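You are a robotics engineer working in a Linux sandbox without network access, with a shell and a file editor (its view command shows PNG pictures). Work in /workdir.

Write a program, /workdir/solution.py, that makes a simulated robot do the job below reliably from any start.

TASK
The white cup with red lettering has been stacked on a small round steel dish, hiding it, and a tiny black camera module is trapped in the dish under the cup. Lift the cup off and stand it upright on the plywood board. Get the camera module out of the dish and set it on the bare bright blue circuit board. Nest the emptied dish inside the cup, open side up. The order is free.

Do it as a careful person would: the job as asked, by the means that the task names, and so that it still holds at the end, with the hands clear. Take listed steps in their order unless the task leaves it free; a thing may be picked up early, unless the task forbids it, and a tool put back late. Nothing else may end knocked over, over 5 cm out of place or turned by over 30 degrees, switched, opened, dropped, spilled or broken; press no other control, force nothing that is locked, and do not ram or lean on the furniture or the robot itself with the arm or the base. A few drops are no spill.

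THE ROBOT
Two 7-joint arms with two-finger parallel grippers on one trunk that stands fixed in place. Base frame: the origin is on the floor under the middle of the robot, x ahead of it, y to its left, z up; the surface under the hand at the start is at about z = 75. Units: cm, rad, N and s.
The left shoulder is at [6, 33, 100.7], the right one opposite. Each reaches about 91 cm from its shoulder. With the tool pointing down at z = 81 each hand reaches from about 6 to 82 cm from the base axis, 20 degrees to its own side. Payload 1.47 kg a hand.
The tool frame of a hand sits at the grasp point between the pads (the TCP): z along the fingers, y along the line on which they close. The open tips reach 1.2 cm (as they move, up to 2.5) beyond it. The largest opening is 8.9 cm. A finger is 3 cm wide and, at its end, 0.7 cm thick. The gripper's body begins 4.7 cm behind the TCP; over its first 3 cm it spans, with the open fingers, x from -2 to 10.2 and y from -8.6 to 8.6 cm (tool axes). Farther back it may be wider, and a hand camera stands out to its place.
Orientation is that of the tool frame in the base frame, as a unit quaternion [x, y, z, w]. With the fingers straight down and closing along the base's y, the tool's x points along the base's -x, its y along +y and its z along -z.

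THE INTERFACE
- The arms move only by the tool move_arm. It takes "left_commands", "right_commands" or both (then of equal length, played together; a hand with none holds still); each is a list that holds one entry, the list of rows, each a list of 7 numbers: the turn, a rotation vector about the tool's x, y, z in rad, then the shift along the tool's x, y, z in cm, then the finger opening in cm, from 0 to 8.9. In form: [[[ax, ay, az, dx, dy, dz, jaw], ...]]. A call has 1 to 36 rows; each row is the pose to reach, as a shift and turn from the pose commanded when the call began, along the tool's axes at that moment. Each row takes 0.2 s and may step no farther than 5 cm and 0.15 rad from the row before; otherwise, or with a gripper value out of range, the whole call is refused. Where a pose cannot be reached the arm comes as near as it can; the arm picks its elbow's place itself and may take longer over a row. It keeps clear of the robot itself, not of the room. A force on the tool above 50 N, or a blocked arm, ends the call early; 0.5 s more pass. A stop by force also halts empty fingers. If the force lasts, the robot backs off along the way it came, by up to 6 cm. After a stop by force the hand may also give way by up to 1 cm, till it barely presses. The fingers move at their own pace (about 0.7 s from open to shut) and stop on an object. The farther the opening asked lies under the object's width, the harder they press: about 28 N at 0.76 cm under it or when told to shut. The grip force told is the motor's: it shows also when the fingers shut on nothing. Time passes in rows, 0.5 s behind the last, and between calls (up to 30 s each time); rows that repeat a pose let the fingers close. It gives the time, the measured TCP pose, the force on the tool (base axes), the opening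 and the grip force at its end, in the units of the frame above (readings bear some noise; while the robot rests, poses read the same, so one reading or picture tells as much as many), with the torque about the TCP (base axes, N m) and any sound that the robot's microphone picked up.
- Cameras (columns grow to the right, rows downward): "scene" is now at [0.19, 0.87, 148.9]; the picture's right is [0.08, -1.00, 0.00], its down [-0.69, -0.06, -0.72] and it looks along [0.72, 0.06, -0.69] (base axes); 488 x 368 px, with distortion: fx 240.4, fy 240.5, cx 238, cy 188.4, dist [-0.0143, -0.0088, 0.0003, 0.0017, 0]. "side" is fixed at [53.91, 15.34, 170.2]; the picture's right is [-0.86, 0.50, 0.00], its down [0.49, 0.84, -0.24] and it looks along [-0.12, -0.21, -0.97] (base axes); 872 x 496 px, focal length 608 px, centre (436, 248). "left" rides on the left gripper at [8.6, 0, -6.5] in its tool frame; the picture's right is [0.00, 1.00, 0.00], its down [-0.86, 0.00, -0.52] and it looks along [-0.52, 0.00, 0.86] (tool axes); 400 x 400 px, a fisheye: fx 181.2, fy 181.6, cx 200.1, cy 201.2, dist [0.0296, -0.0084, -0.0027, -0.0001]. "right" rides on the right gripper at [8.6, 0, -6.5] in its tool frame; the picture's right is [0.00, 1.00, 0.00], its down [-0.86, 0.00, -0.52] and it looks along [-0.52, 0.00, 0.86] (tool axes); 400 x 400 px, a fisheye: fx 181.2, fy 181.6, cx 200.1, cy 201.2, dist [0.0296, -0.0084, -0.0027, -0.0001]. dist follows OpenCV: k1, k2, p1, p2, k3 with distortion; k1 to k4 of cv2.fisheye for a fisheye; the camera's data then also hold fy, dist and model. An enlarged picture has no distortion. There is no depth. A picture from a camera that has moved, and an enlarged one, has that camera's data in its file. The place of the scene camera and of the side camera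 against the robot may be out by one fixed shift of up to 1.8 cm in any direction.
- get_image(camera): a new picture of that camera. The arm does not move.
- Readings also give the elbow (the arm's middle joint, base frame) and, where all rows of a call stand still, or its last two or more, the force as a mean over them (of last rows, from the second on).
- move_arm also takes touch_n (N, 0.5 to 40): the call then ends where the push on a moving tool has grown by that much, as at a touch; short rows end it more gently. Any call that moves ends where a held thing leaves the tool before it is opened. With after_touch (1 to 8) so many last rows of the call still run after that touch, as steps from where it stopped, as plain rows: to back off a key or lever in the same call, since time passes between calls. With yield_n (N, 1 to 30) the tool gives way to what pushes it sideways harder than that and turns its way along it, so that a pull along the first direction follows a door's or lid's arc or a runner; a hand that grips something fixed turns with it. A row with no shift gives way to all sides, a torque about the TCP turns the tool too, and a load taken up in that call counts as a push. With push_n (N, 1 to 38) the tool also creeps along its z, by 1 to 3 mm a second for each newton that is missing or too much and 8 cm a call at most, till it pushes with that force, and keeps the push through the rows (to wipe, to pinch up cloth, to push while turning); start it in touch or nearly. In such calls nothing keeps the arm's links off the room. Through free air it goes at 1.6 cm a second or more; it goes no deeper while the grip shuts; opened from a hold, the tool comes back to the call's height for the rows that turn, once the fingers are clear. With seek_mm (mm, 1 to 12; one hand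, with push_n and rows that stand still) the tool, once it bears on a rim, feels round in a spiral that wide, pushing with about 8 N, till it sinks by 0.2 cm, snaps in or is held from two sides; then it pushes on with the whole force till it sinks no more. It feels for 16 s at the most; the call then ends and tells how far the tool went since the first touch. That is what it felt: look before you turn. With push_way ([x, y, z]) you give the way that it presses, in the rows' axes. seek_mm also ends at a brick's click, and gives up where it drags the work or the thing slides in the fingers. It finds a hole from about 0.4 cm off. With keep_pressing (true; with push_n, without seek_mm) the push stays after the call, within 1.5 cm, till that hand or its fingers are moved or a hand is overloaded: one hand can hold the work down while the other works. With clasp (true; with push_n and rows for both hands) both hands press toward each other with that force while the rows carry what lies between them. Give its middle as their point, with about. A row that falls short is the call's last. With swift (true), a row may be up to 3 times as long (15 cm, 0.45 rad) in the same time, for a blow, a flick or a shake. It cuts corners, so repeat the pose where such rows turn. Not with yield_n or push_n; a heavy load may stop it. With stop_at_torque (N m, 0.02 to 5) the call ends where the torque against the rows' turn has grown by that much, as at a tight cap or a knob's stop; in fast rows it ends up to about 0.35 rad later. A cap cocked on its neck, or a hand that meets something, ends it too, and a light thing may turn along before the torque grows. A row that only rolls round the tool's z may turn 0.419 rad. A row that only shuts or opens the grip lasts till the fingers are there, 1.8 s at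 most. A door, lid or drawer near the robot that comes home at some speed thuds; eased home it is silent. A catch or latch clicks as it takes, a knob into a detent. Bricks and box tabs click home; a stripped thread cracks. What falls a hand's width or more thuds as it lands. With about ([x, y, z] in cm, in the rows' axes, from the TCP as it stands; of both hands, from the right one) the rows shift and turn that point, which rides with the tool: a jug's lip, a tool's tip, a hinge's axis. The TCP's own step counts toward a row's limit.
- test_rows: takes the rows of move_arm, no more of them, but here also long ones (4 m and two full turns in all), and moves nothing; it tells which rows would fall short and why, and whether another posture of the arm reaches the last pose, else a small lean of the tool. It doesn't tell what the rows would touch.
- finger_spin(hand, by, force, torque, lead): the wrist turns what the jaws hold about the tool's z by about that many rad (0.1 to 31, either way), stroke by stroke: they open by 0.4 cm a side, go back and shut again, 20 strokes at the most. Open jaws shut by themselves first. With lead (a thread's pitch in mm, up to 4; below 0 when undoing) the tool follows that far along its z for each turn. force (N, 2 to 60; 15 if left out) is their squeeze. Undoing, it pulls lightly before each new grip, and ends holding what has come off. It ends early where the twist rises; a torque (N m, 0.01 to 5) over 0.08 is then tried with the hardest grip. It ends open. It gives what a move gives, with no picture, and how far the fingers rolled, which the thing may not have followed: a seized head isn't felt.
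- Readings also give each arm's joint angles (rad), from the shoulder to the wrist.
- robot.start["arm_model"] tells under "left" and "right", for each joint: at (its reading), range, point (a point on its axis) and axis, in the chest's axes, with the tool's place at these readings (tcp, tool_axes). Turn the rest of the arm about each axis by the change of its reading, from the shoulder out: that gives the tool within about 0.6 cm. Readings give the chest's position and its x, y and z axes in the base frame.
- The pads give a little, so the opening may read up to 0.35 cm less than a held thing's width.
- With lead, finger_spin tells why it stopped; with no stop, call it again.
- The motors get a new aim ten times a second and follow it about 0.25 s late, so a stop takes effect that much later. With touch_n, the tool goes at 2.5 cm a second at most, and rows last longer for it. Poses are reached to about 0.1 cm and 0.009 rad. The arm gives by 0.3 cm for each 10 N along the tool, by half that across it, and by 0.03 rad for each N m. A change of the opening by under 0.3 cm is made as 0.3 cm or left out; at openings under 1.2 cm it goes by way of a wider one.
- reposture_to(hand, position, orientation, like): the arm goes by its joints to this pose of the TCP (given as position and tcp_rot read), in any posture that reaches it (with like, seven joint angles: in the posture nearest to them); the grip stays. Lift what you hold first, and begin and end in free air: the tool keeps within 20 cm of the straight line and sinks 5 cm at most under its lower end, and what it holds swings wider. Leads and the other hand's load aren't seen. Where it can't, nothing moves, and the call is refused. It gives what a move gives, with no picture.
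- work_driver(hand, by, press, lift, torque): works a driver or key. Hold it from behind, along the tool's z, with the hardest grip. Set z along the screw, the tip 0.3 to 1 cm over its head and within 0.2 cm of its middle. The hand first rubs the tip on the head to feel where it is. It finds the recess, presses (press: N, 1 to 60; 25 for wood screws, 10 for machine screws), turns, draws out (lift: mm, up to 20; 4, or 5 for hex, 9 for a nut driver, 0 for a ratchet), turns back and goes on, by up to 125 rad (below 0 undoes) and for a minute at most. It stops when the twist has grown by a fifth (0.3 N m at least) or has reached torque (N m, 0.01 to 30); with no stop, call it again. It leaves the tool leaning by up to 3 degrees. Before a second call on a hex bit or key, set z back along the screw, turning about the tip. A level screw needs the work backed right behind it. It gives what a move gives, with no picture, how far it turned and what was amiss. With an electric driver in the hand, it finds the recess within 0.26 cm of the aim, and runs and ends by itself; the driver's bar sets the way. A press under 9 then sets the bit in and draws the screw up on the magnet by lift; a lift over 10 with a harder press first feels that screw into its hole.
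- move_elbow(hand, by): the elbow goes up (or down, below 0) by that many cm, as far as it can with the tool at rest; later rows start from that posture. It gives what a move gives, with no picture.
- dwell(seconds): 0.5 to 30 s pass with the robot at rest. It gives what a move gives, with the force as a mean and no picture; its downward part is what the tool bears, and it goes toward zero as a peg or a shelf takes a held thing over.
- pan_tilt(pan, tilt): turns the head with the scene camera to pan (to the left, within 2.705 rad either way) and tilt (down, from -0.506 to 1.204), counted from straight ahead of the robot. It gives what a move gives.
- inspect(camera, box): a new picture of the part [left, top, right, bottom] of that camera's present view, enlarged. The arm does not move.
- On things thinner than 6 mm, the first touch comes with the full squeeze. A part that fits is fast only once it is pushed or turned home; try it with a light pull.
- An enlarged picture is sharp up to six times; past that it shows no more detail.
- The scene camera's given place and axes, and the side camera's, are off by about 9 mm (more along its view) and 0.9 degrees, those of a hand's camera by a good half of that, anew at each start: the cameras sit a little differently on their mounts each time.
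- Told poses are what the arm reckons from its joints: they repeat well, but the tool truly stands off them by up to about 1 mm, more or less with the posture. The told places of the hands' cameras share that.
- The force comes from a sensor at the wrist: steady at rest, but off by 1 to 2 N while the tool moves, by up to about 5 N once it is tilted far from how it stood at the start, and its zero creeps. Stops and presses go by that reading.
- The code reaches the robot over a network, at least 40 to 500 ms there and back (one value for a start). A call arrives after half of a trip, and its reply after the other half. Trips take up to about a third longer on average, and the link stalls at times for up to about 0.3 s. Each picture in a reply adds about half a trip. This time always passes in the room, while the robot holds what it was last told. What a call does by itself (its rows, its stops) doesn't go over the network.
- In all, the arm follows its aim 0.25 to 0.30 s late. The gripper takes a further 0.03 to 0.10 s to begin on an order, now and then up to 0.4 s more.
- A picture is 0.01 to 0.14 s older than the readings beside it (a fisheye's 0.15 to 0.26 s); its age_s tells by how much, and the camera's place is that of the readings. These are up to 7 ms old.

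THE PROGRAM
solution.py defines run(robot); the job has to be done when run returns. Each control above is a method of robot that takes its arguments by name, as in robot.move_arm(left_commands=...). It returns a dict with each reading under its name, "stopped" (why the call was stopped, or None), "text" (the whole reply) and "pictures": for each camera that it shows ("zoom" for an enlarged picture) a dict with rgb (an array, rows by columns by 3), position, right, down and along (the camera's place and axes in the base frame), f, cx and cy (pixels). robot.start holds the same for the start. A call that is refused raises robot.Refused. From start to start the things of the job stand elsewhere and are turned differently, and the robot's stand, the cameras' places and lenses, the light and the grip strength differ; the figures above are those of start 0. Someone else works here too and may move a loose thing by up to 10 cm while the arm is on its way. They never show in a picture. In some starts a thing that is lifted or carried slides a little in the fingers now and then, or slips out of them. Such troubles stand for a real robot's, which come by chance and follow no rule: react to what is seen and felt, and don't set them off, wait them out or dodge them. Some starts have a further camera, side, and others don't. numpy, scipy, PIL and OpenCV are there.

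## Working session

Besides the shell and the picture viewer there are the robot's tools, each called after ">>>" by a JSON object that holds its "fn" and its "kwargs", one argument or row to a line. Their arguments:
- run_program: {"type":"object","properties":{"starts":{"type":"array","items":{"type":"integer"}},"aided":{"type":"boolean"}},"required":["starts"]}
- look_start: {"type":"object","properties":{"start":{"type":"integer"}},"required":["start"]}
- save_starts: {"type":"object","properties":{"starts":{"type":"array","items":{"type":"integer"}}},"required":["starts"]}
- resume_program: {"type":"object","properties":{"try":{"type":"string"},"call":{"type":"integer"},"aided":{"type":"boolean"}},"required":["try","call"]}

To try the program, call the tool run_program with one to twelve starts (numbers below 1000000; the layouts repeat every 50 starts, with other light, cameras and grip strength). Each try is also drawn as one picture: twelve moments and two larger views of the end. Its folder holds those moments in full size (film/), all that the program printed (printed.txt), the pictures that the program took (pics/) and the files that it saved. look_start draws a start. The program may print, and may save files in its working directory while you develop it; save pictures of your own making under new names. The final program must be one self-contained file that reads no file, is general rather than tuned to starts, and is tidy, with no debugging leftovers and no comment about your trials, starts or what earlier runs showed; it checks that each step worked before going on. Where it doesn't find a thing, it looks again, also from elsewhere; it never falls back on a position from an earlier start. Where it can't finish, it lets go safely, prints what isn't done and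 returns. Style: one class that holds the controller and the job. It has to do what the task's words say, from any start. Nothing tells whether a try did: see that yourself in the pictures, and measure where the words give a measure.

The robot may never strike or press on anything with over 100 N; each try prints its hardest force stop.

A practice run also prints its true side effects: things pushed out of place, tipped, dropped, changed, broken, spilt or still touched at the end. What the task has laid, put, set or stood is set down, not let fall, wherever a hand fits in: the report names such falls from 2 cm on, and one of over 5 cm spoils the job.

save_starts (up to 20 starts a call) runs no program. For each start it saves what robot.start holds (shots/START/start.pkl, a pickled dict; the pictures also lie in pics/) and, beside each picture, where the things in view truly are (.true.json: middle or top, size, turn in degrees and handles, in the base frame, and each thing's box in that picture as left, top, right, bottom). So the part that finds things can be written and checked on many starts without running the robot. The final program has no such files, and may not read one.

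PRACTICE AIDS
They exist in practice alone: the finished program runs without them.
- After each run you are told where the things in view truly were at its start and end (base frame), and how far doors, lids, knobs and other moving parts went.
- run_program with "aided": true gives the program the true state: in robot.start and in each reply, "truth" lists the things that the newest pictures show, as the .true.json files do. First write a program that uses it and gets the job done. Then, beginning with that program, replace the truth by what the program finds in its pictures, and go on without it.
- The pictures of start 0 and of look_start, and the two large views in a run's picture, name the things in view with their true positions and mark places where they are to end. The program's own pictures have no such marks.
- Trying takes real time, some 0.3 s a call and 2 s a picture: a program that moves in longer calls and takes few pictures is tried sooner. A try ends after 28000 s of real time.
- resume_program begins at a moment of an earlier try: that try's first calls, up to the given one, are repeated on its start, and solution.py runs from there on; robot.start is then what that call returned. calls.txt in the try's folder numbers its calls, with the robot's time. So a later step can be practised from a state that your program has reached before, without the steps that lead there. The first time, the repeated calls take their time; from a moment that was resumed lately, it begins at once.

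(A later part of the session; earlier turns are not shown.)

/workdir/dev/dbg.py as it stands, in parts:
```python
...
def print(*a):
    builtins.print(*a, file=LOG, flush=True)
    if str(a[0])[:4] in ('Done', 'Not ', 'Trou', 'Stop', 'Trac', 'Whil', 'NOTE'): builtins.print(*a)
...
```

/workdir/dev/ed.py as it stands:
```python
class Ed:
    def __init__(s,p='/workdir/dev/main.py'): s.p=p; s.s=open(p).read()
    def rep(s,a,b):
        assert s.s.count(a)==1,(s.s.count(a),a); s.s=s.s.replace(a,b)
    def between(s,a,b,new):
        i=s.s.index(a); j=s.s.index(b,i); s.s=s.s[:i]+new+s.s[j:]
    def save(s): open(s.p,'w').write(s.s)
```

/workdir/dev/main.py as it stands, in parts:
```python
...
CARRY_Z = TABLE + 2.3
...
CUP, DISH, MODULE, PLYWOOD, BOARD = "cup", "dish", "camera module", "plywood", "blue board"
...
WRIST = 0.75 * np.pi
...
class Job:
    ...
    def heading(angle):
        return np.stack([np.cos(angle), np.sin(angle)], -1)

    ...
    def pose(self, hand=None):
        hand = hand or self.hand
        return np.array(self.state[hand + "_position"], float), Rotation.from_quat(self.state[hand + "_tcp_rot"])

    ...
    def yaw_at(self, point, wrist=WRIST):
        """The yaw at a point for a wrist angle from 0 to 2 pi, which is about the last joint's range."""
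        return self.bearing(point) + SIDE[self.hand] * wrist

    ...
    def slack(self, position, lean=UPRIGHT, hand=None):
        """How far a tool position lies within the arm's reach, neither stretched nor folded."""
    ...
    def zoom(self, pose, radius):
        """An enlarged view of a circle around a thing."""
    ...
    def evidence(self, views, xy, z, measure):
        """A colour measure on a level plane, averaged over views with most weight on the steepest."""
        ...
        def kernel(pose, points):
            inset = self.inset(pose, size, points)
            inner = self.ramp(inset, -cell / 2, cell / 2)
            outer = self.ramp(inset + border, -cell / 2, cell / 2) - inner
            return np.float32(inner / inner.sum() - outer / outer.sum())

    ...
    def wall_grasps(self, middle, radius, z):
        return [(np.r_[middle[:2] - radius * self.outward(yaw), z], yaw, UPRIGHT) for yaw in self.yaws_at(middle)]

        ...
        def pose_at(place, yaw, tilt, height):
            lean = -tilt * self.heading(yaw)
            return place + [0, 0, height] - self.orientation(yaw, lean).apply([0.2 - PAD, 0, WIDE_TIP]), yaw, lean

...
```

View /workdir/runs/032_start1223/film.png

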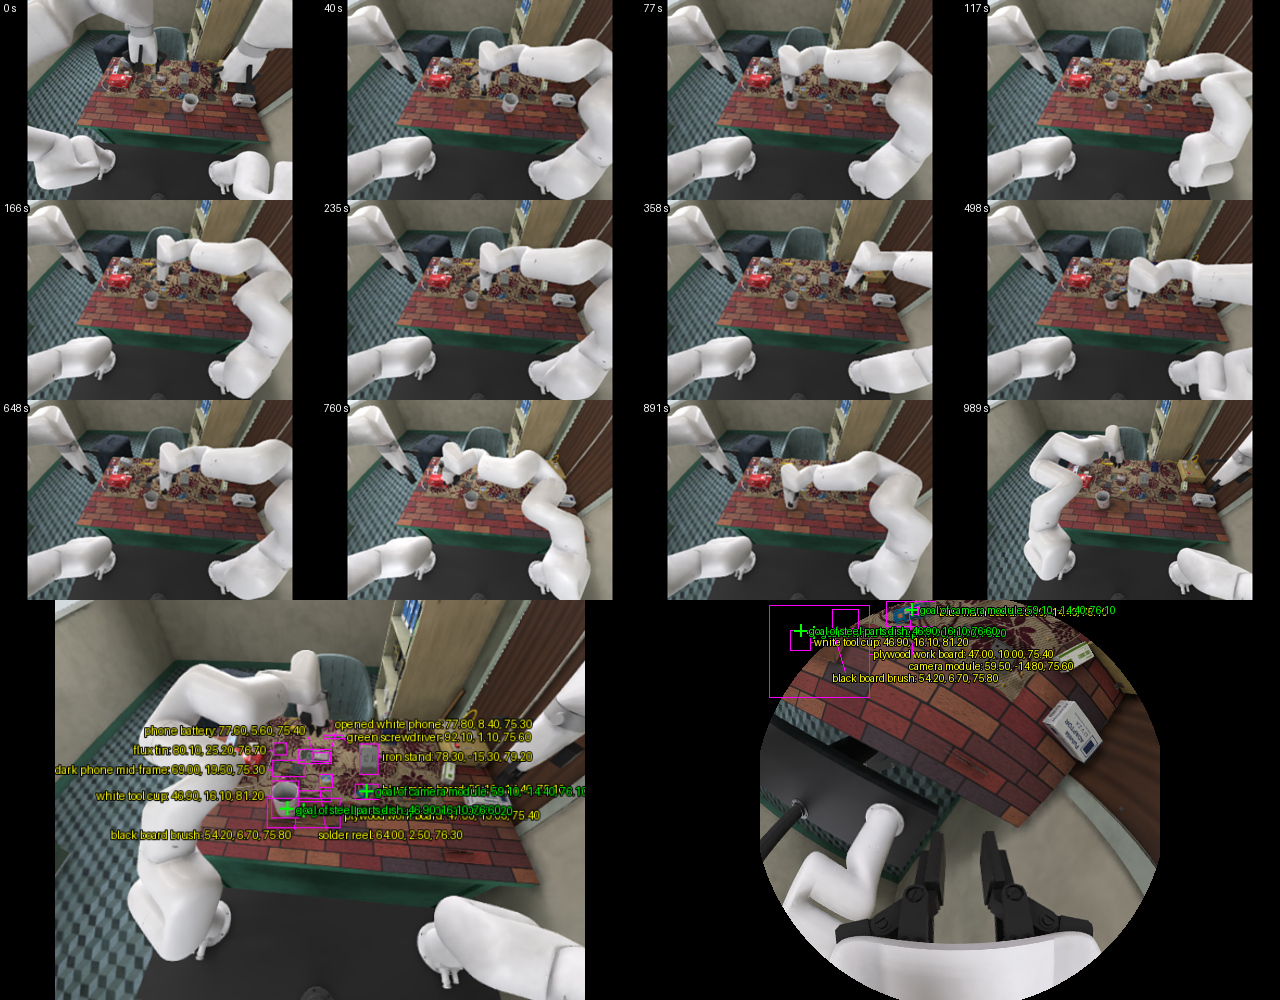

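```bash
cd /workdir; cat > t29.py <<'EOF'
import glob,re,sys,numpy as np
for r in sorted(sum([glob.glob('runs/'+p) for p in sys.argv[1:]],[])):
    try: L=open(r+'/log.txt').read().splitlines()
    except: continue
    slip=None
    for l in L:
        m=re.match(r'(\d+) t=([\d.]+) (\S+) (\w) \[([^\]]*)\]',l)
        if m and 'left the tool' in l and 'nest_dish' in m[3]: slip=np.array([float(x) for x in m[5].split(',')]); w=m[3]
        if slip is not None:
            c=re.match(r'\s+CIRCLE (\S+) ([\d.]+) \[([^\]]*)\]',l)
            if c and float(c[2])>0.6:
                p=np.array([float(x) for x in c[3].split()])
                if p[2]<80: print(r[5:],w[14:],slip,'->',p[:3],'moved',np.round(p[:2]-slip[:2],1)); slip=None
    if slip is not None: print(r[5:],slip,'lost')
EOF
python t29.py '01[5-9]_*' '02[0-9]_*'
```

```text
022_start720 rise [49.11 -5.54 88.08] -> [49.31 -8.9  76.53] moved [ 0.2 -3.4]
023_start1044 carry [46.79 -1.41 83.  ] -> [49.82 -5.61 76.64] moved [ 3.  -4.2]
023_start1044 carry [49.06  2.07 84.34] -> [47.26  1.51 76.65] moved [-1.8 -0.6]
023_start739 settle [33.05 17.36 92.31] -> [33.64 13.21 76.69] moved [ 0.6 -4.1]
023_start739  [30.9  12.81 80.4 ] -> [33.64 13.39 76.69] moved [2.7 0.6]
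023_start826 rise [39.96  3.26 90.72] -> [33.85  5.99 72.31] moved [-6.1  2.7]
023_start845 carry/settle [47.14 -2.39 82.58] -> [50.86 -2.31 76.66] moved [3.7 0.1]
026_start1102 carry [ 44.01 -11.74  80.25] -> [ 46.72 -11.6   76.48] moved [2.7 0.1]
026_start1102 carry [47.5  -1.99 82.02] -> [49.42 -4.83 76.36] moved [ 1.9 -2.8]
026_start1102 carry [45.62 -0.39 82.1 ] -> [48.86 -3.91 76.61] moved [ 3.2 -3.5]
026_start826 carry [ 44.24 -11.18  81.93] -> [ 46.88 -12.14  76.42] moved [ 2.6 -1. ]
029_start1225 carry/move [34.41 -1.73 81.72] -> [37.49 -2.15 76.76] moved [ 3.1 -0.4]
029_start1242 carry/move [ 44.33 -11.25  82.7 ] -> [ 43.23 -11.66  76.55] moved [-1.1 -0.4]
029_start1242 carry/move [37.91  0.68 82.86] -> [39.47 -2.81 76.37] moved [ 1.6 -3.5]
029_start1262 carry/move [ 44.27 -11.31  82.8 ] -> [ 44.87 -11.78  76.6 ] moved [ 0.6 -0.5]
```

```bash
cd /workdir; grep -l "approaches/locate" runs/02[2369]_*/log.txt runs/028_*/log.txt; awk 'length>120 {print FNR": "length}' dev/main.py | tr '\n' ' '; python -m pyflakes dev/main.py; python -m pycodestyle --max-line-length=120 dev/main.py | head; wc -l dev/main.py; awk 'length>120 {print FNR": "$0}' dev/main.py
```

```text
runs/022_start720/log.txt
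runs/022_start734/log.txt
runs/022_start830/log.txt
runs/022_start833/log.txt
runs/023_start1044/log.txt
runs/023_start720/log.txt
runs/023_start734/log.txt
runs/023_start826/log.txt
runs/026_start1102/log.txt
runs/026_start1104/log.txt
runs/026_start720/log.txt
runs/026_start826/log.txt
runs/029_start1242/log.txt
runs/028_start1211/log.txt
runs/028_start1212/log.txt
runs/028_start1217/log.txt
444: 130 467: 125 641: 123 700: 131 708: 125 777: 121 780: 123 865: 128 924: 121 1011: 122 1063: 126 1113 dev/main.py
444:             score = cv2.filter2D(np.float32(evidence), -1, kernel(np.r_[0, 0, 0, angle], offsets), borderType=cv2.BORDER_CONSTANT)
467:         """Refine a pale circle seen from above: the share of its edge found, and its pose at the height its size implies."""
641:             around += [[x, y] - last[:2] for x, ys in ((34, (-18, 5, 28)), (54, (28, 5, -18)), (74, (-18, 5))) for y in ys]
700:                         alike = cv2.morphologyEx(np.uint8(seen_a & seen_b & (likeness > 0.8)), cv2.MORPH_OPEN, np.ones((4, 4))) > 0
708:         heights[(heights <= 2) | (self.distance(xy, self.things[CUP]) < 10) | (self.distance(xy, self.things[DISH]) < 5)] = 0
777:         corners = [position + np.r_[far * way, 0] for far in (10, 18) for way in self.heading(np.arange(12) * np.pi / 6)]
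780:         for _, z, (end, yaw, lean) in min(routes, key=lambda route: sum((way + 3) * (z - CARRY_Z) for way, z, _ in route)):
865:             yaw = self.yaw_at(cup, WRIST if self.slack(cup[:3] - np.r_[4.5 * self.outward(self.yaw_at(cup)), 0]) > 0 else np.pi)
924:         found = (self.evidence([self.zoom(module, 4)], xy, z, self.colourless) > 0.5) & (self.distance(xy, module) > 1.1)
1011:             return [pose_at(spare, yaw, tilt, height) for tilt, height in ((1.05, 2.5), (0.5, 4), (0, 4.5), (-0.55, 4.5))]
1063:             position, yaw, _ = min(self.wall_grasps(cup, 1.3, cup[2] - 3.3), key=lambda pose: abs(pose[1] - self.yaw_at(cup)))
python3.13: No module named pyflakes
python3.13: No module named pycodestyle
```

```bash
cd /workdir; for f in 022_start734 022_start830 023_start1044 026_start1102 026_start1104 026_start720 029_start1242 028_start1211 028_start1217; do echo == $f; grep "SPOT\|CIRCLE" runs/$f/log.txt | grep -B2 -A1 -m1 "approaches/locate" | cut -c1-130; done
```

```text
== 022_start734
   SPOT job/set_module/approaches/still_there/still_there dish 0.46 [ 46.53 -11.66  75.2    0.  ] #23
   SPOT job/set_module/approaches/still_there blue board 0.13 [79.06  2.79 75.3   6.13] #24
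   SPOT job/set_module/approaches/locate/sight blue board 0.58 [78.91  2.94 75.3   6.13] #25
   SPOT job/set_module/approaches/locate/measure blue board 0.65 [79.02  2.77 75.3   6.13] #26
== 022_start830
   SPOT job/set_module/approaches/still_there/still_there dish 0.35 [ 51.53 -17.04  76.4    0.  ] #23
   SPOT job/set_module/approaches/still_there blue board 0.21 [83.93 -5.2  75.3   4.76] #24
   SPOT job/set_module/approaches/locate/sight blue board 0.55 [84.08 -4.89 75.3   4.71] #25
   SPOT job/set_module/approaches/locate/measure blue board 0.64 [83.92 -5.23 75.3   4.76] #26
== 023_start1044
   CIRCLE job/nest_dish/locate/measure 1.00 [49.82 -5.61 76.64  0.  ] #37
   SPOT job/nest_dish/approaches/still_there dish 0.66 [ 52.73 -10.14  76.4    0.  ] #38
   SPOT job/nest_dish/approaches/locate/sight dish 1.00 [ 52.55 -10.22  76.4    0.  ] #39
   CIRCLE job/nest_dish/approaches/locate/measure 1.00 [ 52.66 -10.41  76.6    0.  ] #40
== 026_start1102
   CIRCLE job/nest_dish/search/measure 1.00 [ 46.72 -11.6   76.48   0.  ] #37
   SPOT job/nest_dish/approaches/still_there dish 0.54 [53.99 -9.54 75.2   0.  ] #38
   SPOT job/nest_dish/approaches/locate/search/sight dish 0.95 [52.62 -9.87 76.4   0.  ] #39
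   CIRCLE job/nest_dish/approaches/locate/search/measure 1.00 [52.46 -9.87 76.47  0.  ] #40
== 026_start1104
   CIRCLE job/nest_dish/search/measure 1.00 [ 51.65 -11.86  76.52   0.  ] #32
   SPOT job/nest_dish/approaches/still_there dish 0.79 [58.15 -8.1  77.3   0.  ] #33
   SPOT job/nest_dish/approaches/locate/search/sight dish 0.89 [59.71 -6.54 76.4   0.  ] #34
   CIRCLE job/nest_dish/approaches/locate/search/measure 0.99 [59.62 -6.54 76.37  0.  ] #35
== 026_start720
   SPOT job/set_module/approaches/still_there/still_there dish 0.38 [ 51.87 -12.15  75.2    0.  ] #23
   SPOT job/set_module/approaches/still_there blue board 0.13 [81.29  3.14 75.3   6.23] #24
   SPOT job/set_module/approaches/locate/search/sight blue board 0.56 [81.44  3.3  75.3   6.23] #25
   SPOT job/set_module/approaches/locate/search/measure blue board 0.62 [81.28  3.24 75.3   6.23] #26
== 029_start1242
   CIRCLE job/nest_dish/measure 0.99 [ 43.23 -11.66  76.55   0.  ] #37
   SPOT job/nest_dish/approaches/still_there dish 1.00 [38.19 -8.24 76.4   0.  ] #38
   SPOT job/nest_dish/approaches/locate/sight dish 0.96 [38.2  -8.21 76.4   0.  ] #39
   CIRCLE job/nest_dish/approaches/locate/measure 0.83 [38.21 -8.31 76.62  0.  ] #40
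== 028_start1211
   SPOT job/stand_cup/approaches/still_there cup 0.65 [ 52.08 -16.96  86.9    0.  ] #12
   SPOT job/stand_cup/approaches/still_there plywood 0.65 [37.11  7.98 75.9   1.47] #13
   SPOT job/stand_cup/approaches/locate/sight plywood 0.82 [38.3   7.64 75.9   1.57] #14
   SPOT job/stand_cup/approaches/locate/measure plywood 0.80 [38.3   7.64 75.9   1.57] #15
== 028_start1217
   CIRCLE job/nest_dish/measure 0.97 [ 41.94 -11.94  76.66   0.  ] #32
   SPOT job/nest_dish/approaches/still_there dish 0.92 [ 36.04 -10.06  76.4    0.  ] #33
   SPOT job/nest_dish/approaches/locate/sight dish 0.92 [ 35.9  -10.22  76.4    0.  ] #34
   CIRCLE job/nest_dish/approaches/locate/measure 0.88 [ 35.98 -10.44  76.69   0.  ] #35
```

```bash
cd /workdir; python - <<'EOF'
import sys; sys.path.insert(0,'dev')
from ed import Ed
e=Ed()
e.rep('''            score = cv2.filter2D(np.float32(evidence), -1, kernel(np.r_[0, 0, 0, angle], offsets), borderType=cv2.BORDER_CONSTANT)
''','''            shape = kernel(np.r_[0, 0, 0, angle], offsets)
            score = cv2.filter2D(np.float32(evidence), -1, shape, borderType=cv2.BORDER_CONSTANT)
''')
e.rep('''"""Refine a pale circle seen from above: the share of its edge found, and its pose at the height its size implies."""''',
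      '''"""Refine a pale circle seen from above: the share of its edge found, and the pose that its size implies."""''')
e.rep('''            around += [[x, y] - last[:2] for x, ys in ((34, (-18, 5, 28)), (54, (28, 5, -18)), (74, (-18, 5))) for y in ys]
''','''            around += list(SWEEP - last[:2])
''')
e.rep('''SURVEY = ((36, 20, 36, 1.05), (52, 6, 32, 2.1), (70, 10, 30, 3.3), (50, 26, 27, 4.55))
''','''SURVEY = ((36, 20, 36, 1.05), (52, 6, 32, 2.1), (70, 10, 30, 3.3), (50, 26, 27, 4.55))
# The places above which a lost thing is looked for; between them they cover the work area.
SWEEP = np.array([(34, -18), (34, 5), (34, 28), (54, 28), (54, 5), (54, -18), (74, -18), (74, 5)])
''')
e.rep('''                        alike = cv2.morphologyEx(np.uint8(seen_a & seen_b & (likeness > 0.8)), cv2.MORPH_OPEN, np.ones((4, 4))) > 0
''','''                        alike = np.uint8(seen_a & seen_b & (likeness > 0.8))
                        alike = cv2.morphologyEx(alike, cv2.MORPH_OPEN, np.ones((4, 4))) > 0
''')
e.rep('''        heights[(heights <= 2) | (self.distance(xy, self.things[CUP]) < 10) | (self.distance(xy, self.things[DISH]) < 5)] = 0
''','''        known = (self.distance(xy, self.things[CUP]) < 10) | (self.distance(xy, self.things[DISH]) < 5)
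        heights[known | (heights <= 2)] = 0
''')
e.rep('''        corners = [position + np.r_[far * way, 0] for far in (10, 18) for way in self.heading(np.arange(12) * np.pi / 6)]
''','''        corners = [position + np.r_[offset, 0] for far in (10, 18) for offset in far * self.compass(12)]
''')
e.rep('''        for _, z, (end, yaw, lean) in min(routes, key=lambda route: sum((way + 3) * (z - CARRY_Z) for way, z, _ in route)):
''','''        lowest = min(routes, key=lambda route: sum((length + 3) * (z - CARRY_Z) for length, z, _ in route))
        for _, z, (end, yaw, lean) in lowest:
''')
e.rep('''            yaw = self.yaw_at(cup, WRIST if self.slack(cup[:3] - np.r_[4.5 * self.outward(self.yaw_at(cup)), 0]) > 0 else np.pi)
            grasp = np.r_[cup[:2] - 4.5 * self.outward(yaw), cup[2] - 0.8]
''','''            for yaw in (self.yaw_at(cup), self.yaw_at(cup, np.pi)):
                grasp = np.r_[cup[:2] - 4.5 * self.outward(yaw), cup[2] - 0.8]
                if self.slack(grasp) > 0:
                    break
''')
e.rep('''        found = (self.evidence([self.zoom(module, 4)], xy, z, self.colourless) > 0.5) & (self.distance(xy, module) > 1.1)
''','''        colourless = self.evidence([self.zoom(module, 4)], xy, z, self.colourless)
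        found = (colourless > 0.5) & (self.distance(xy, module) > 1.1)
''')
e.rep('''            return [pose_at(spare, yaw, tilt, height) for tilt, height in ((1.05, 2.5), (0.5, 4), (0, 4.5), (-0.55, 4.5))]
''','''            return [pose_at(spare, yaw, *stage) for stage in ((1.05, 2.5), (0.5, 4), (0, 4.5), (-0.55, 4.5))]
''')
e.rep('''            position, yaw, _ = min(self.wall_grasps(cup, 1.3, cup[2] - 3.3), key=lambda pose: abs(pose[1] - self.yaw_at(cup)))
            outward = self.outward(yaw)
''','''            yaw = self.yaw_at(cup)
            outward = self.outward(yaw)
            position = np.r_[cup[:2] - 1.3 * outward, cup[2] - 3.3]
''')
e.rep('''    @staticmethod
    def distance(a, b):''','''    def compass(self, count):
        """Level directions spread evenly round the circle."""
        return self.heading(np.arange(count) * 2 * np.pi / count)

    @staticmethod
    def distance(a, b):''')
import re
for a,b in (("self.heading(np.arange(16) * np.pi / 8)","self.compass(16)"),("self.heading(np.arange(36) * np.pi / 18)","self.compass(36)"),
  ("self.heading(np.arange(90) * np.pi / 45)","self.compass(90)"),("self.heading(np.arange(24) * np.pi / 12)","self.compass(24)"),
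  ("self.heading(np.arange(5) * 0.4 * np.pi)","self.compass(5)"),("self.heading(np.arange(10) * 0.2 * np.pi)","self.compass(10)")):
    assert a in e.s,a; e.s=e.s.replace(a,b)
e.rep("except (RuntimeError, LookupError, self.robot.Refused) as trouble:","except (RuntimeError, LookupError, ValueError, self.robot.Refused) as trouble:")
e.save()
EOF
awk 'length>120 {print FNR": "$0}' dev/main.py; python - <<'EOF'
import ast,re
src=open('/workdir/dev/main.py').read(); t=ast.parse(src)
names=[n.name for n in ast.walk(t) if isinstance(n,ast.FunctionDef)]+[x.id for n in t.body if isinstance(n,ast.Assign) for tg in n.targets for x in ast.walk(tg) if isinstance(x,ast.Name)]
print([n for n in names if len(re.findall(r'\b'+n+r'\b',src))<2])
for f in ast.walk(t):
    if isinstance(f,ast.FunctionDef):
        st={x.id for x in ast.walk(f) if isinstance(x,ast.Name) and isinstance(x.ctx,ast.Store)}|{a.arg for a in f.args.args}
        ld={x.id for x in ast.walk(f) if isinstance(x,ast.Name) and isinstance(x.ctx,ast.Load)}
        u=st-ld-{'_','self'}
        if u: print(f.name,u)
EOF
sed -n '/# The cup$/,$p' dev/main.py
```

```text
['__init__']
    # The cup

    def check_cup(self):
        if not self.cup_lifted or self.inset(self.things[PLYWOOD], SIZE[PLYWOOD], self.things[CUP]) < 0:
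            return False
        self.take_hand_for(CUP)
        cup = self.locate(CUP)
        plywood = self.things[PLYWOOD] if self.still_there(PLYWOOD) else self.locate(PLYWOOD)
        return self.inset(plywood, SIZE[PLYWOOD], cup) > 3.5 and abs(cup[2] - HEIGHT[CUP] - plywood[2]) < 0.8

    def cup_place(self, plywood):
        """A new place on the plywood's middle line that is in reach and leaves room at the dish and the board."""
        def merit(shift):
            place = plywood[:2] + shift * self.heading(plywood[3])
            room = min(self.distance(place, self.things[DISH]), self.distance(place, self.things[BOARD]), 16)
            change = min(self.distance(place, self.things[CUP]), 7.5)
            return room + 2 * change + 3 * min(self.slack(np.r_[place, TRAVEL_Z]), 3) - 0.12 * shift ** 2
        return plywood[:2] + max(np.linspace(-7.5, 7.5, 13), key=merit) * self.heading(plywood[3])

    def stand_cup(self):
        self.take_hand_for(CUP, PLYWOOD)
        self.jaw[self.hand] = 3.5
        self.locate(PLYWOOD)
        self.locate(CUP)
        for cup in self.approaches(CUP):
            if not self.cup_lifted:
                self.things[DISH] = np.r_[cup[:2], TABLE + HEIGHT[DISH], 0]
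                self.things[MODULE] = self.things[DISH].copy()
            self.map_heights()
            for yaw in (self.yaw_at(cup), self.yaw_at(cup, np.pi)):
                grasp = np.r_[cup[:2] - 4.5 * self.outward(yaw), cup[2] - 0.8]
                if self.slack(grasp) > 0:
                    break
            self.travel(grasp + [0, 0, 4.8], yaw)
        if (self.lower(grasp, 0, 3, step=0.4) or 0) > 0.5:
            raise RuntimeError("a finger met the cup's rim")
        self.grip(CUP, (0.35, 1.0), self.disc(cup, 4.5, cup[2] - HEIGHT[CUP] - 0.7))
        self.rise(grasp[2] + 1.4)
        self.cup_lifted = True
        for plywood in self.approaches(PLYWOOD):
            z = grasp[2] + plywood[2] + HEIGHT[CUP] - cup[2]
            position, yaw, _ = self.easiest(self.wall_grasps(self.cup_place(plywood), 4.25, z))
            self.carry(position, yaw)
        if self.lower(position, 0.8, 2.5, step=0.2) is None:
            raise RuntimeError("the cup met no support")
        self.release(2.5)
        self.rise()

    # The camera module

    def module_in_dish(self):
        return self.distance(self.things[MODULE], self.things[DISH]) < RADIUS[DISH]

    def rolls(self):
        """The ways in which the module is still to be rolled onto its base."""
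        return ROLLS[self.module_face] if self.rolls_left and not self.module_in_dish() else []

    def lane(self, board):
        """The clear lane between the parts near the board's middle."""
        return np.r_[board[:2] + 0.45 * self.heading(board[3]), board[2:]]

    def check_module(self):
        if MODULE not in self.things or self.inset(self.things[BOARD], SIZE[BOARD], self.things[MODULE]) < -1:
            return False
        self.take_hand_for(BOARD)
        board = self.locate(BOARD)
        lane = self.lane(board)
        bare = self.evidence([self.zoom(lane, 4)], self.grid(lane, 0.9, 0.05), lane[2] + 0.6, self.blue)
        if ndimage.uniform_filter(bare, 15)[7:-7, 7:-7].min() < 0.15:
            self.things[MODULE] = lane
            return self.measure(MODULE, lane) is None or not self.rolls()
        return self.inset(board, SIZE[BOARD], self.locate(MODULE)) > 0.7 and not self.rolls()

    def fingertip_pose(self, point, support, yaw, tilt, held):
        """The tool, tilted to its camera's side, with its tips on a support and a held point over a place."""
        lean = -tilt * self.heading(yaw)
        xy = point[:2] - self.orientation(yaw, lean).apply(held)[:2]
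        return np.r_[xy, support + TIP * np.cos(tilt) + PAD * abs(np.sin(tilt))], yaw, lean

    @staticmethod
    def pad_point(tilt, shift=0.0):
        """Where the pads take the module; a tilted tool takes it near their lower corner."""
        return np.array([np.clip(shift - 3.2 * tilt, -1.1, 0.9), 0, TIP - 0.4])

    def module_settings(self, place, tilt, held):
        return [self.fingertip_pose(place, place[2], yaw, tilt, held) for yaw in self.yaws_at(place)]

    def clutter_around(self, module, support):
        """Points of the flat things near the module, on which a fingertip could land."""
        xy, z = self.grid(module, 3.5, 0.15), support + 0.6
        colourless = self.evidence([self.zoom(module, 4)], xy, z, self.colourless)
        found = (colourless > 0.5) & (self.distance(xy, module) > 1.1)
        return np.c_[xy[found], np.full(found.sum(), z)]

    def module_grasp(self, module, place, rolls):
        """A grasp, if possible square to the module's sides: its pose, the point held and the tilt to set it down at.

        A module that has tumbled is rolled a quarter turn by taking it at one tilt and setting it down at another.
        """
        def setting(tilt):
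            poses = self.module_settings(place, tilt, self.pad_point(tilt))
            return min(self.awkwardness(*pose, np.pi) for pose in poses)

        def crowding(position, yaw, lean):
            x, y, z = ((clutter - position) @ self.orientation(yaw, lean).as_matrix()).T
            return np.sqrt(np.sum((np.abs(x) < PAD + 0.3) & (np.abs(y) < 2.1) & (z < TIP)))

        tilts = np.arange(0, 0.66, 0.05)
        settings = {tilt: setting(tilt) for tilt in (*tilts, *(roll[2] for roll in rolls))}
        in_dish = self.module_in_dish()
        if in_dish:
            support, clutter = TABLE + FLOOR, np.zeros((0, 3))
            turns, tilts = range(4), [min(tilts, key=settings.get)]
        else:
            support = min(self.height_at(module[None])[0], TABLE + 1)
            turns, clutter = np.arange(12) / 3, self.clutter_around(module, support)
        middle, options = self.yaw_at(module, np.pi), []
        for quarters, first, last in [(turn, tilt, tilt) for turn in turns for tilt in tilts] + rolls:
            yaw = middle + (module[3] + quarters * np.pi / 2 - middle + np.pi) % (2 * np.pi) - np.pi
            for shift in [(self.things[DISH] - module)[:2] @ self.heading(yaw)] if in_dish else (0, -1, 1):
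                held = self.pad_point(max(first, last), shift)
                pose = self.fingertip_pose(module, support, yaw, first, held)
                cost = (self.awkwardness(*pose, np.pi) + settings[last] + 1.5 * crowding(*pose)
                        + 2 * (quarters % 1 > 0) + 0.5 * (not in_dish and shift != 0) - 15 * (last != first))
                options.append((cost, pose, held, last))
        return min(options, key=lambda option: option[0])[1:]

    def set_module(self):
        """Set the module on the board or, if it has tumbled, roll it over at a spare place first."""
        if MODULE not in self.things or self.distance(self.things[CUP], self.things[MODULE]) < RADIUS[CUP]:
            raise LookupError("the cup still covers the camera module")
        self.take_hand_for(MODULE, BOARD)
        self.jaw[self.hand] = 2.2
        self.locate(BOARD)
        self.locate(MODULE)
        self.map_heights()
        rolls = self.rolls()
        self.rolls_left -= bool(rolls)
        goal = self.spare_place(self.things[MODULE]) if rolls else self.lane(self.things[BOARD])
        for module in self.approaches(MODULE):
            (grasp, yaw, lean), held, tilt = self.module_grasp(module, goal, rolls)
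            self.poise(grasp, yaw, lean)
        if (self.lower(grasp, 0.6, 2) or 0) > (0.55 if self.module_in_dish() else 1.1):
            raise RuntimeError("the fingers did not get down beside the camera module")
        self.move(self.pose()[0] + [0, 0, 0.1])
        self.grip(MODULE, (0.55, 1.8), self.disc(module, 0.9, module[2] - 0.9))
        self.rise(self.pose()[0][2] + 1.8)
        for place in [goal] if rolls else map(self.lane, self.approaches(BOARD)):
            position, yaw, lean = self.easiest(self.module_settings(place, tilt, held), np.pi + 1.2 * bool(rolls))
            self.carry(position + [0, 0, 2], yaw, lean)
        if self.lower(position, 0.7, 2) is None:
            raise RuntimeError("the camera module met no support")
        self.release(2.2)
        self.move(self.pose()[0] + [0, 0, 2.5], step=0.8)
        self.rise()

    # The dish

    def check_dish(self):
        """Seen from above, the floor of the nested dish is a bright disc just over the cup's floor."""
        near = DISH in self.things and self.distance(self.things[DISH], self.things[CUP]) < RADIUS[CUP] + 2
        if not near and not self.dish_nested:
            return False
        self.take_hand_for(CUP)
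        cup = self.locate(CUP)
        view, z = self.zoom(cup, 3.5), cup[2] - HEIGHT[CUP] + 2 * FLOOR
        score, pose = self.spot_circle([view], self.grid(cup, 4.2, 0.07), DISH_FLOOR_RADIUS, [z])
        share, pose = self.fit_circle(view, pose, DISH_FLOOR_RADIUS)
        self.dish_nested = score > 0.5 and share > 0.7 and abs(pose[2] - z) < 1
        return self.dish_nested

    def turn_dish_over(self):
        """Take the dish across its rim, stand it on its edge a little past upright and let it tip onto its base."""
        def pose_at(place, yaw, tilt, height):
            lean = -tilt * self.heading(yaw)
            return place + [0, 0, height] - self.orientation(yaw, lean).apply([0.2 - PAD, 0, WIDE_TIP]), yaw, lean

        def turning(yaw):
            return [pose_at(spare, yaw, *stage) for stage in ((1.05, 2.5), (0.5, 4), (0, 4.5), (-0.55, 4.5))]

        dish = self.things[DISH]
        base, spare = dish[:3] - [0, 0, HEIGHT[DISH]], self.spare_place(dish)
        self.jaw[self.hand] = 7.6
        grasp, first, lean = self.easiest([pose_at(base, yaw, 1.05, 0.2) for yaw in self.yaws_at(dish)], np.pi)
        yaw = min(self.yaws_at(spare),
                  key=lambda yaw: sum(self.awkwardness(*pose, np.pi) for pose in turning(yaw)) + abs(yaw - first))
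        self.poise(grasp, first, lean)
        self.lower(grasp, 0.8, 2)
        self.grip(DISH, (5.4, 7), self.disc(dish, RADIUS[DISH], base[2]))
        self.carry(*turning(yaw)[0])
        for pose in turning(yaw)[1:]:
            self.move(*pose, step=0.8)
        self.lower(pose_at(spare, yaw, -0.55, RADIUS[DISH])[0], 1, 2)
        self.release(8)
        self.move(self.pose()[0] + [0, 0, 6], step=1)
        self.move(spare + [0, 0, 12], yaw, UPRIGHT)
        self.rise()

    def nest_dish(self):
        if DISH not in self.things or self.module_in_dish():
            raise LookupError("the dish is not empty")
        self.take_hand_for(DISH, CUP)
        self.jaw[self.hand] = 2.2
        self.locate(CUP)
        dish = self.search(DISH)
        apart = 0 if dish is None else self.distance(dish, self.things[CUP])
        if apart < 2 * RADIUS[CUP] and not self.cup_shifted:
            # A dish that leans on the cup, unrecognised, falls flat when the cup is stood elsewhere.
            self.cup_shifted = True
            return self.stand_cup()
        if apart < RADIUS[CUP]:
            raise LookupError("the dish is nowhere within the fingers' reach")
        self.map_heights()
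        if self.dish_upturned:
            return self.turn_dish_over()
        for dish in self.approaches(DISH):
            grasp, yaw, lean = self.easiest(self.wall_grasps(dish, 2.7, dish[2] - HEIGHT[DISH] + FLOOR + TIP))
            self.poise(grasp, yaw, lean)
        self.lower(grasp, 0.8, 2)
        self.move(self.pose()[0] + [0, 0, 0.05])
        self.grip(DISH, (0.4, 1.4), self.disc(dish, RADIUS[DISH], dish[2] - 3.4))
        cup = self.things[CUP]
        way = self.distance(grasp, cup)
        if way > 20:
            beside = cup[:2] + (grasp[:2] - cup[:2]) * 15 / way
            self.carry(np.r_[beside, grasp[2] + 3], self.yaw_at(cup))
        else:
            self.move(grasp + [0, 0, 3], step=0.6)
        for cup in self.approaches(CUP):
            # The pinched dish hangs aslant; this pose lets it deepest into the cup with the fingers free to open.
            yaw = self.yaw_at(cup)
            outward = self.outward(yaw)
            position = np.r_[cup[:2] - 1.3 * outward, cup[2] - 3.3]
            self.rise(cup[2] + 6)
            self.settle(np.r_[position[:2], cup[2] + 6], yaw, -0.09 * outward, step=2)
        height = self.lower(position + [0, 0, 0.2], 1.0, 1.2, step=0.1)
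        if height is None or height > 2.5:
            raise RuntimeError("the dish did not go into the cup")
        inside = self.pose()[0]
        self.move(inside + np.r_[0.1 * outward, 0.2])
        self.release(1.4)
        if self.opening() < 1.2:
            self.move(inside + np.r_[0.4 * outward, 0.8], step=0.2)
            self.set_jaw(1.4)
        self.move(inside + np.r_[0.4 * outward, 2.5], step=0.5)
        self.rise()

    # The job

    def attempt(self, action, check):
        """Repeat an action until its check holds; tells whether it does."""
        for left in range(ATTEMPTS, -1, -1):
            try:
                if check():
                    return True
                if left:
                    action()
            except (RuntimeError, LookupError, ValueError, self.robot.Refused) as trouble:
                print(f"Trouble: {trouble}.")
                self.let_go()
                if isinstance(trouble, LookupError):
                    break
        return False

    def run(self):
        steps = {"the cup standing on the plywood": (self.stand_cup, self.check_cup),
                 "the camera module on the blue board": (self.set_module, self.check_module),
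                 "the dish nested in the cup": (self.nest_dish, self.check_dish)}
        undone = list(steps)
        try:
            if self.attempt(self.survey, lambda: bool(self.things)):
                # The second round confirms that everything still holds, and mends what does not.
                for _ in range(2):
                    undone = [goal for goal, step in steps.items() if not self.attempt(*step)]
            self.park()
        except (RuntimeError, self.robot.Refused) as trouble:
            print(f"Stopped: {trouble}.")
        print("Not done: " + "; ".join(undone) + "." if undone else "Done.")


def run(robot):
    Job(robot).run()
```

```bash
cd /workdir; cp dev/main.py dev/main_v5.py; cp dev/main.py solution.py; python -c "import solution"
```

```text
(no output)
```

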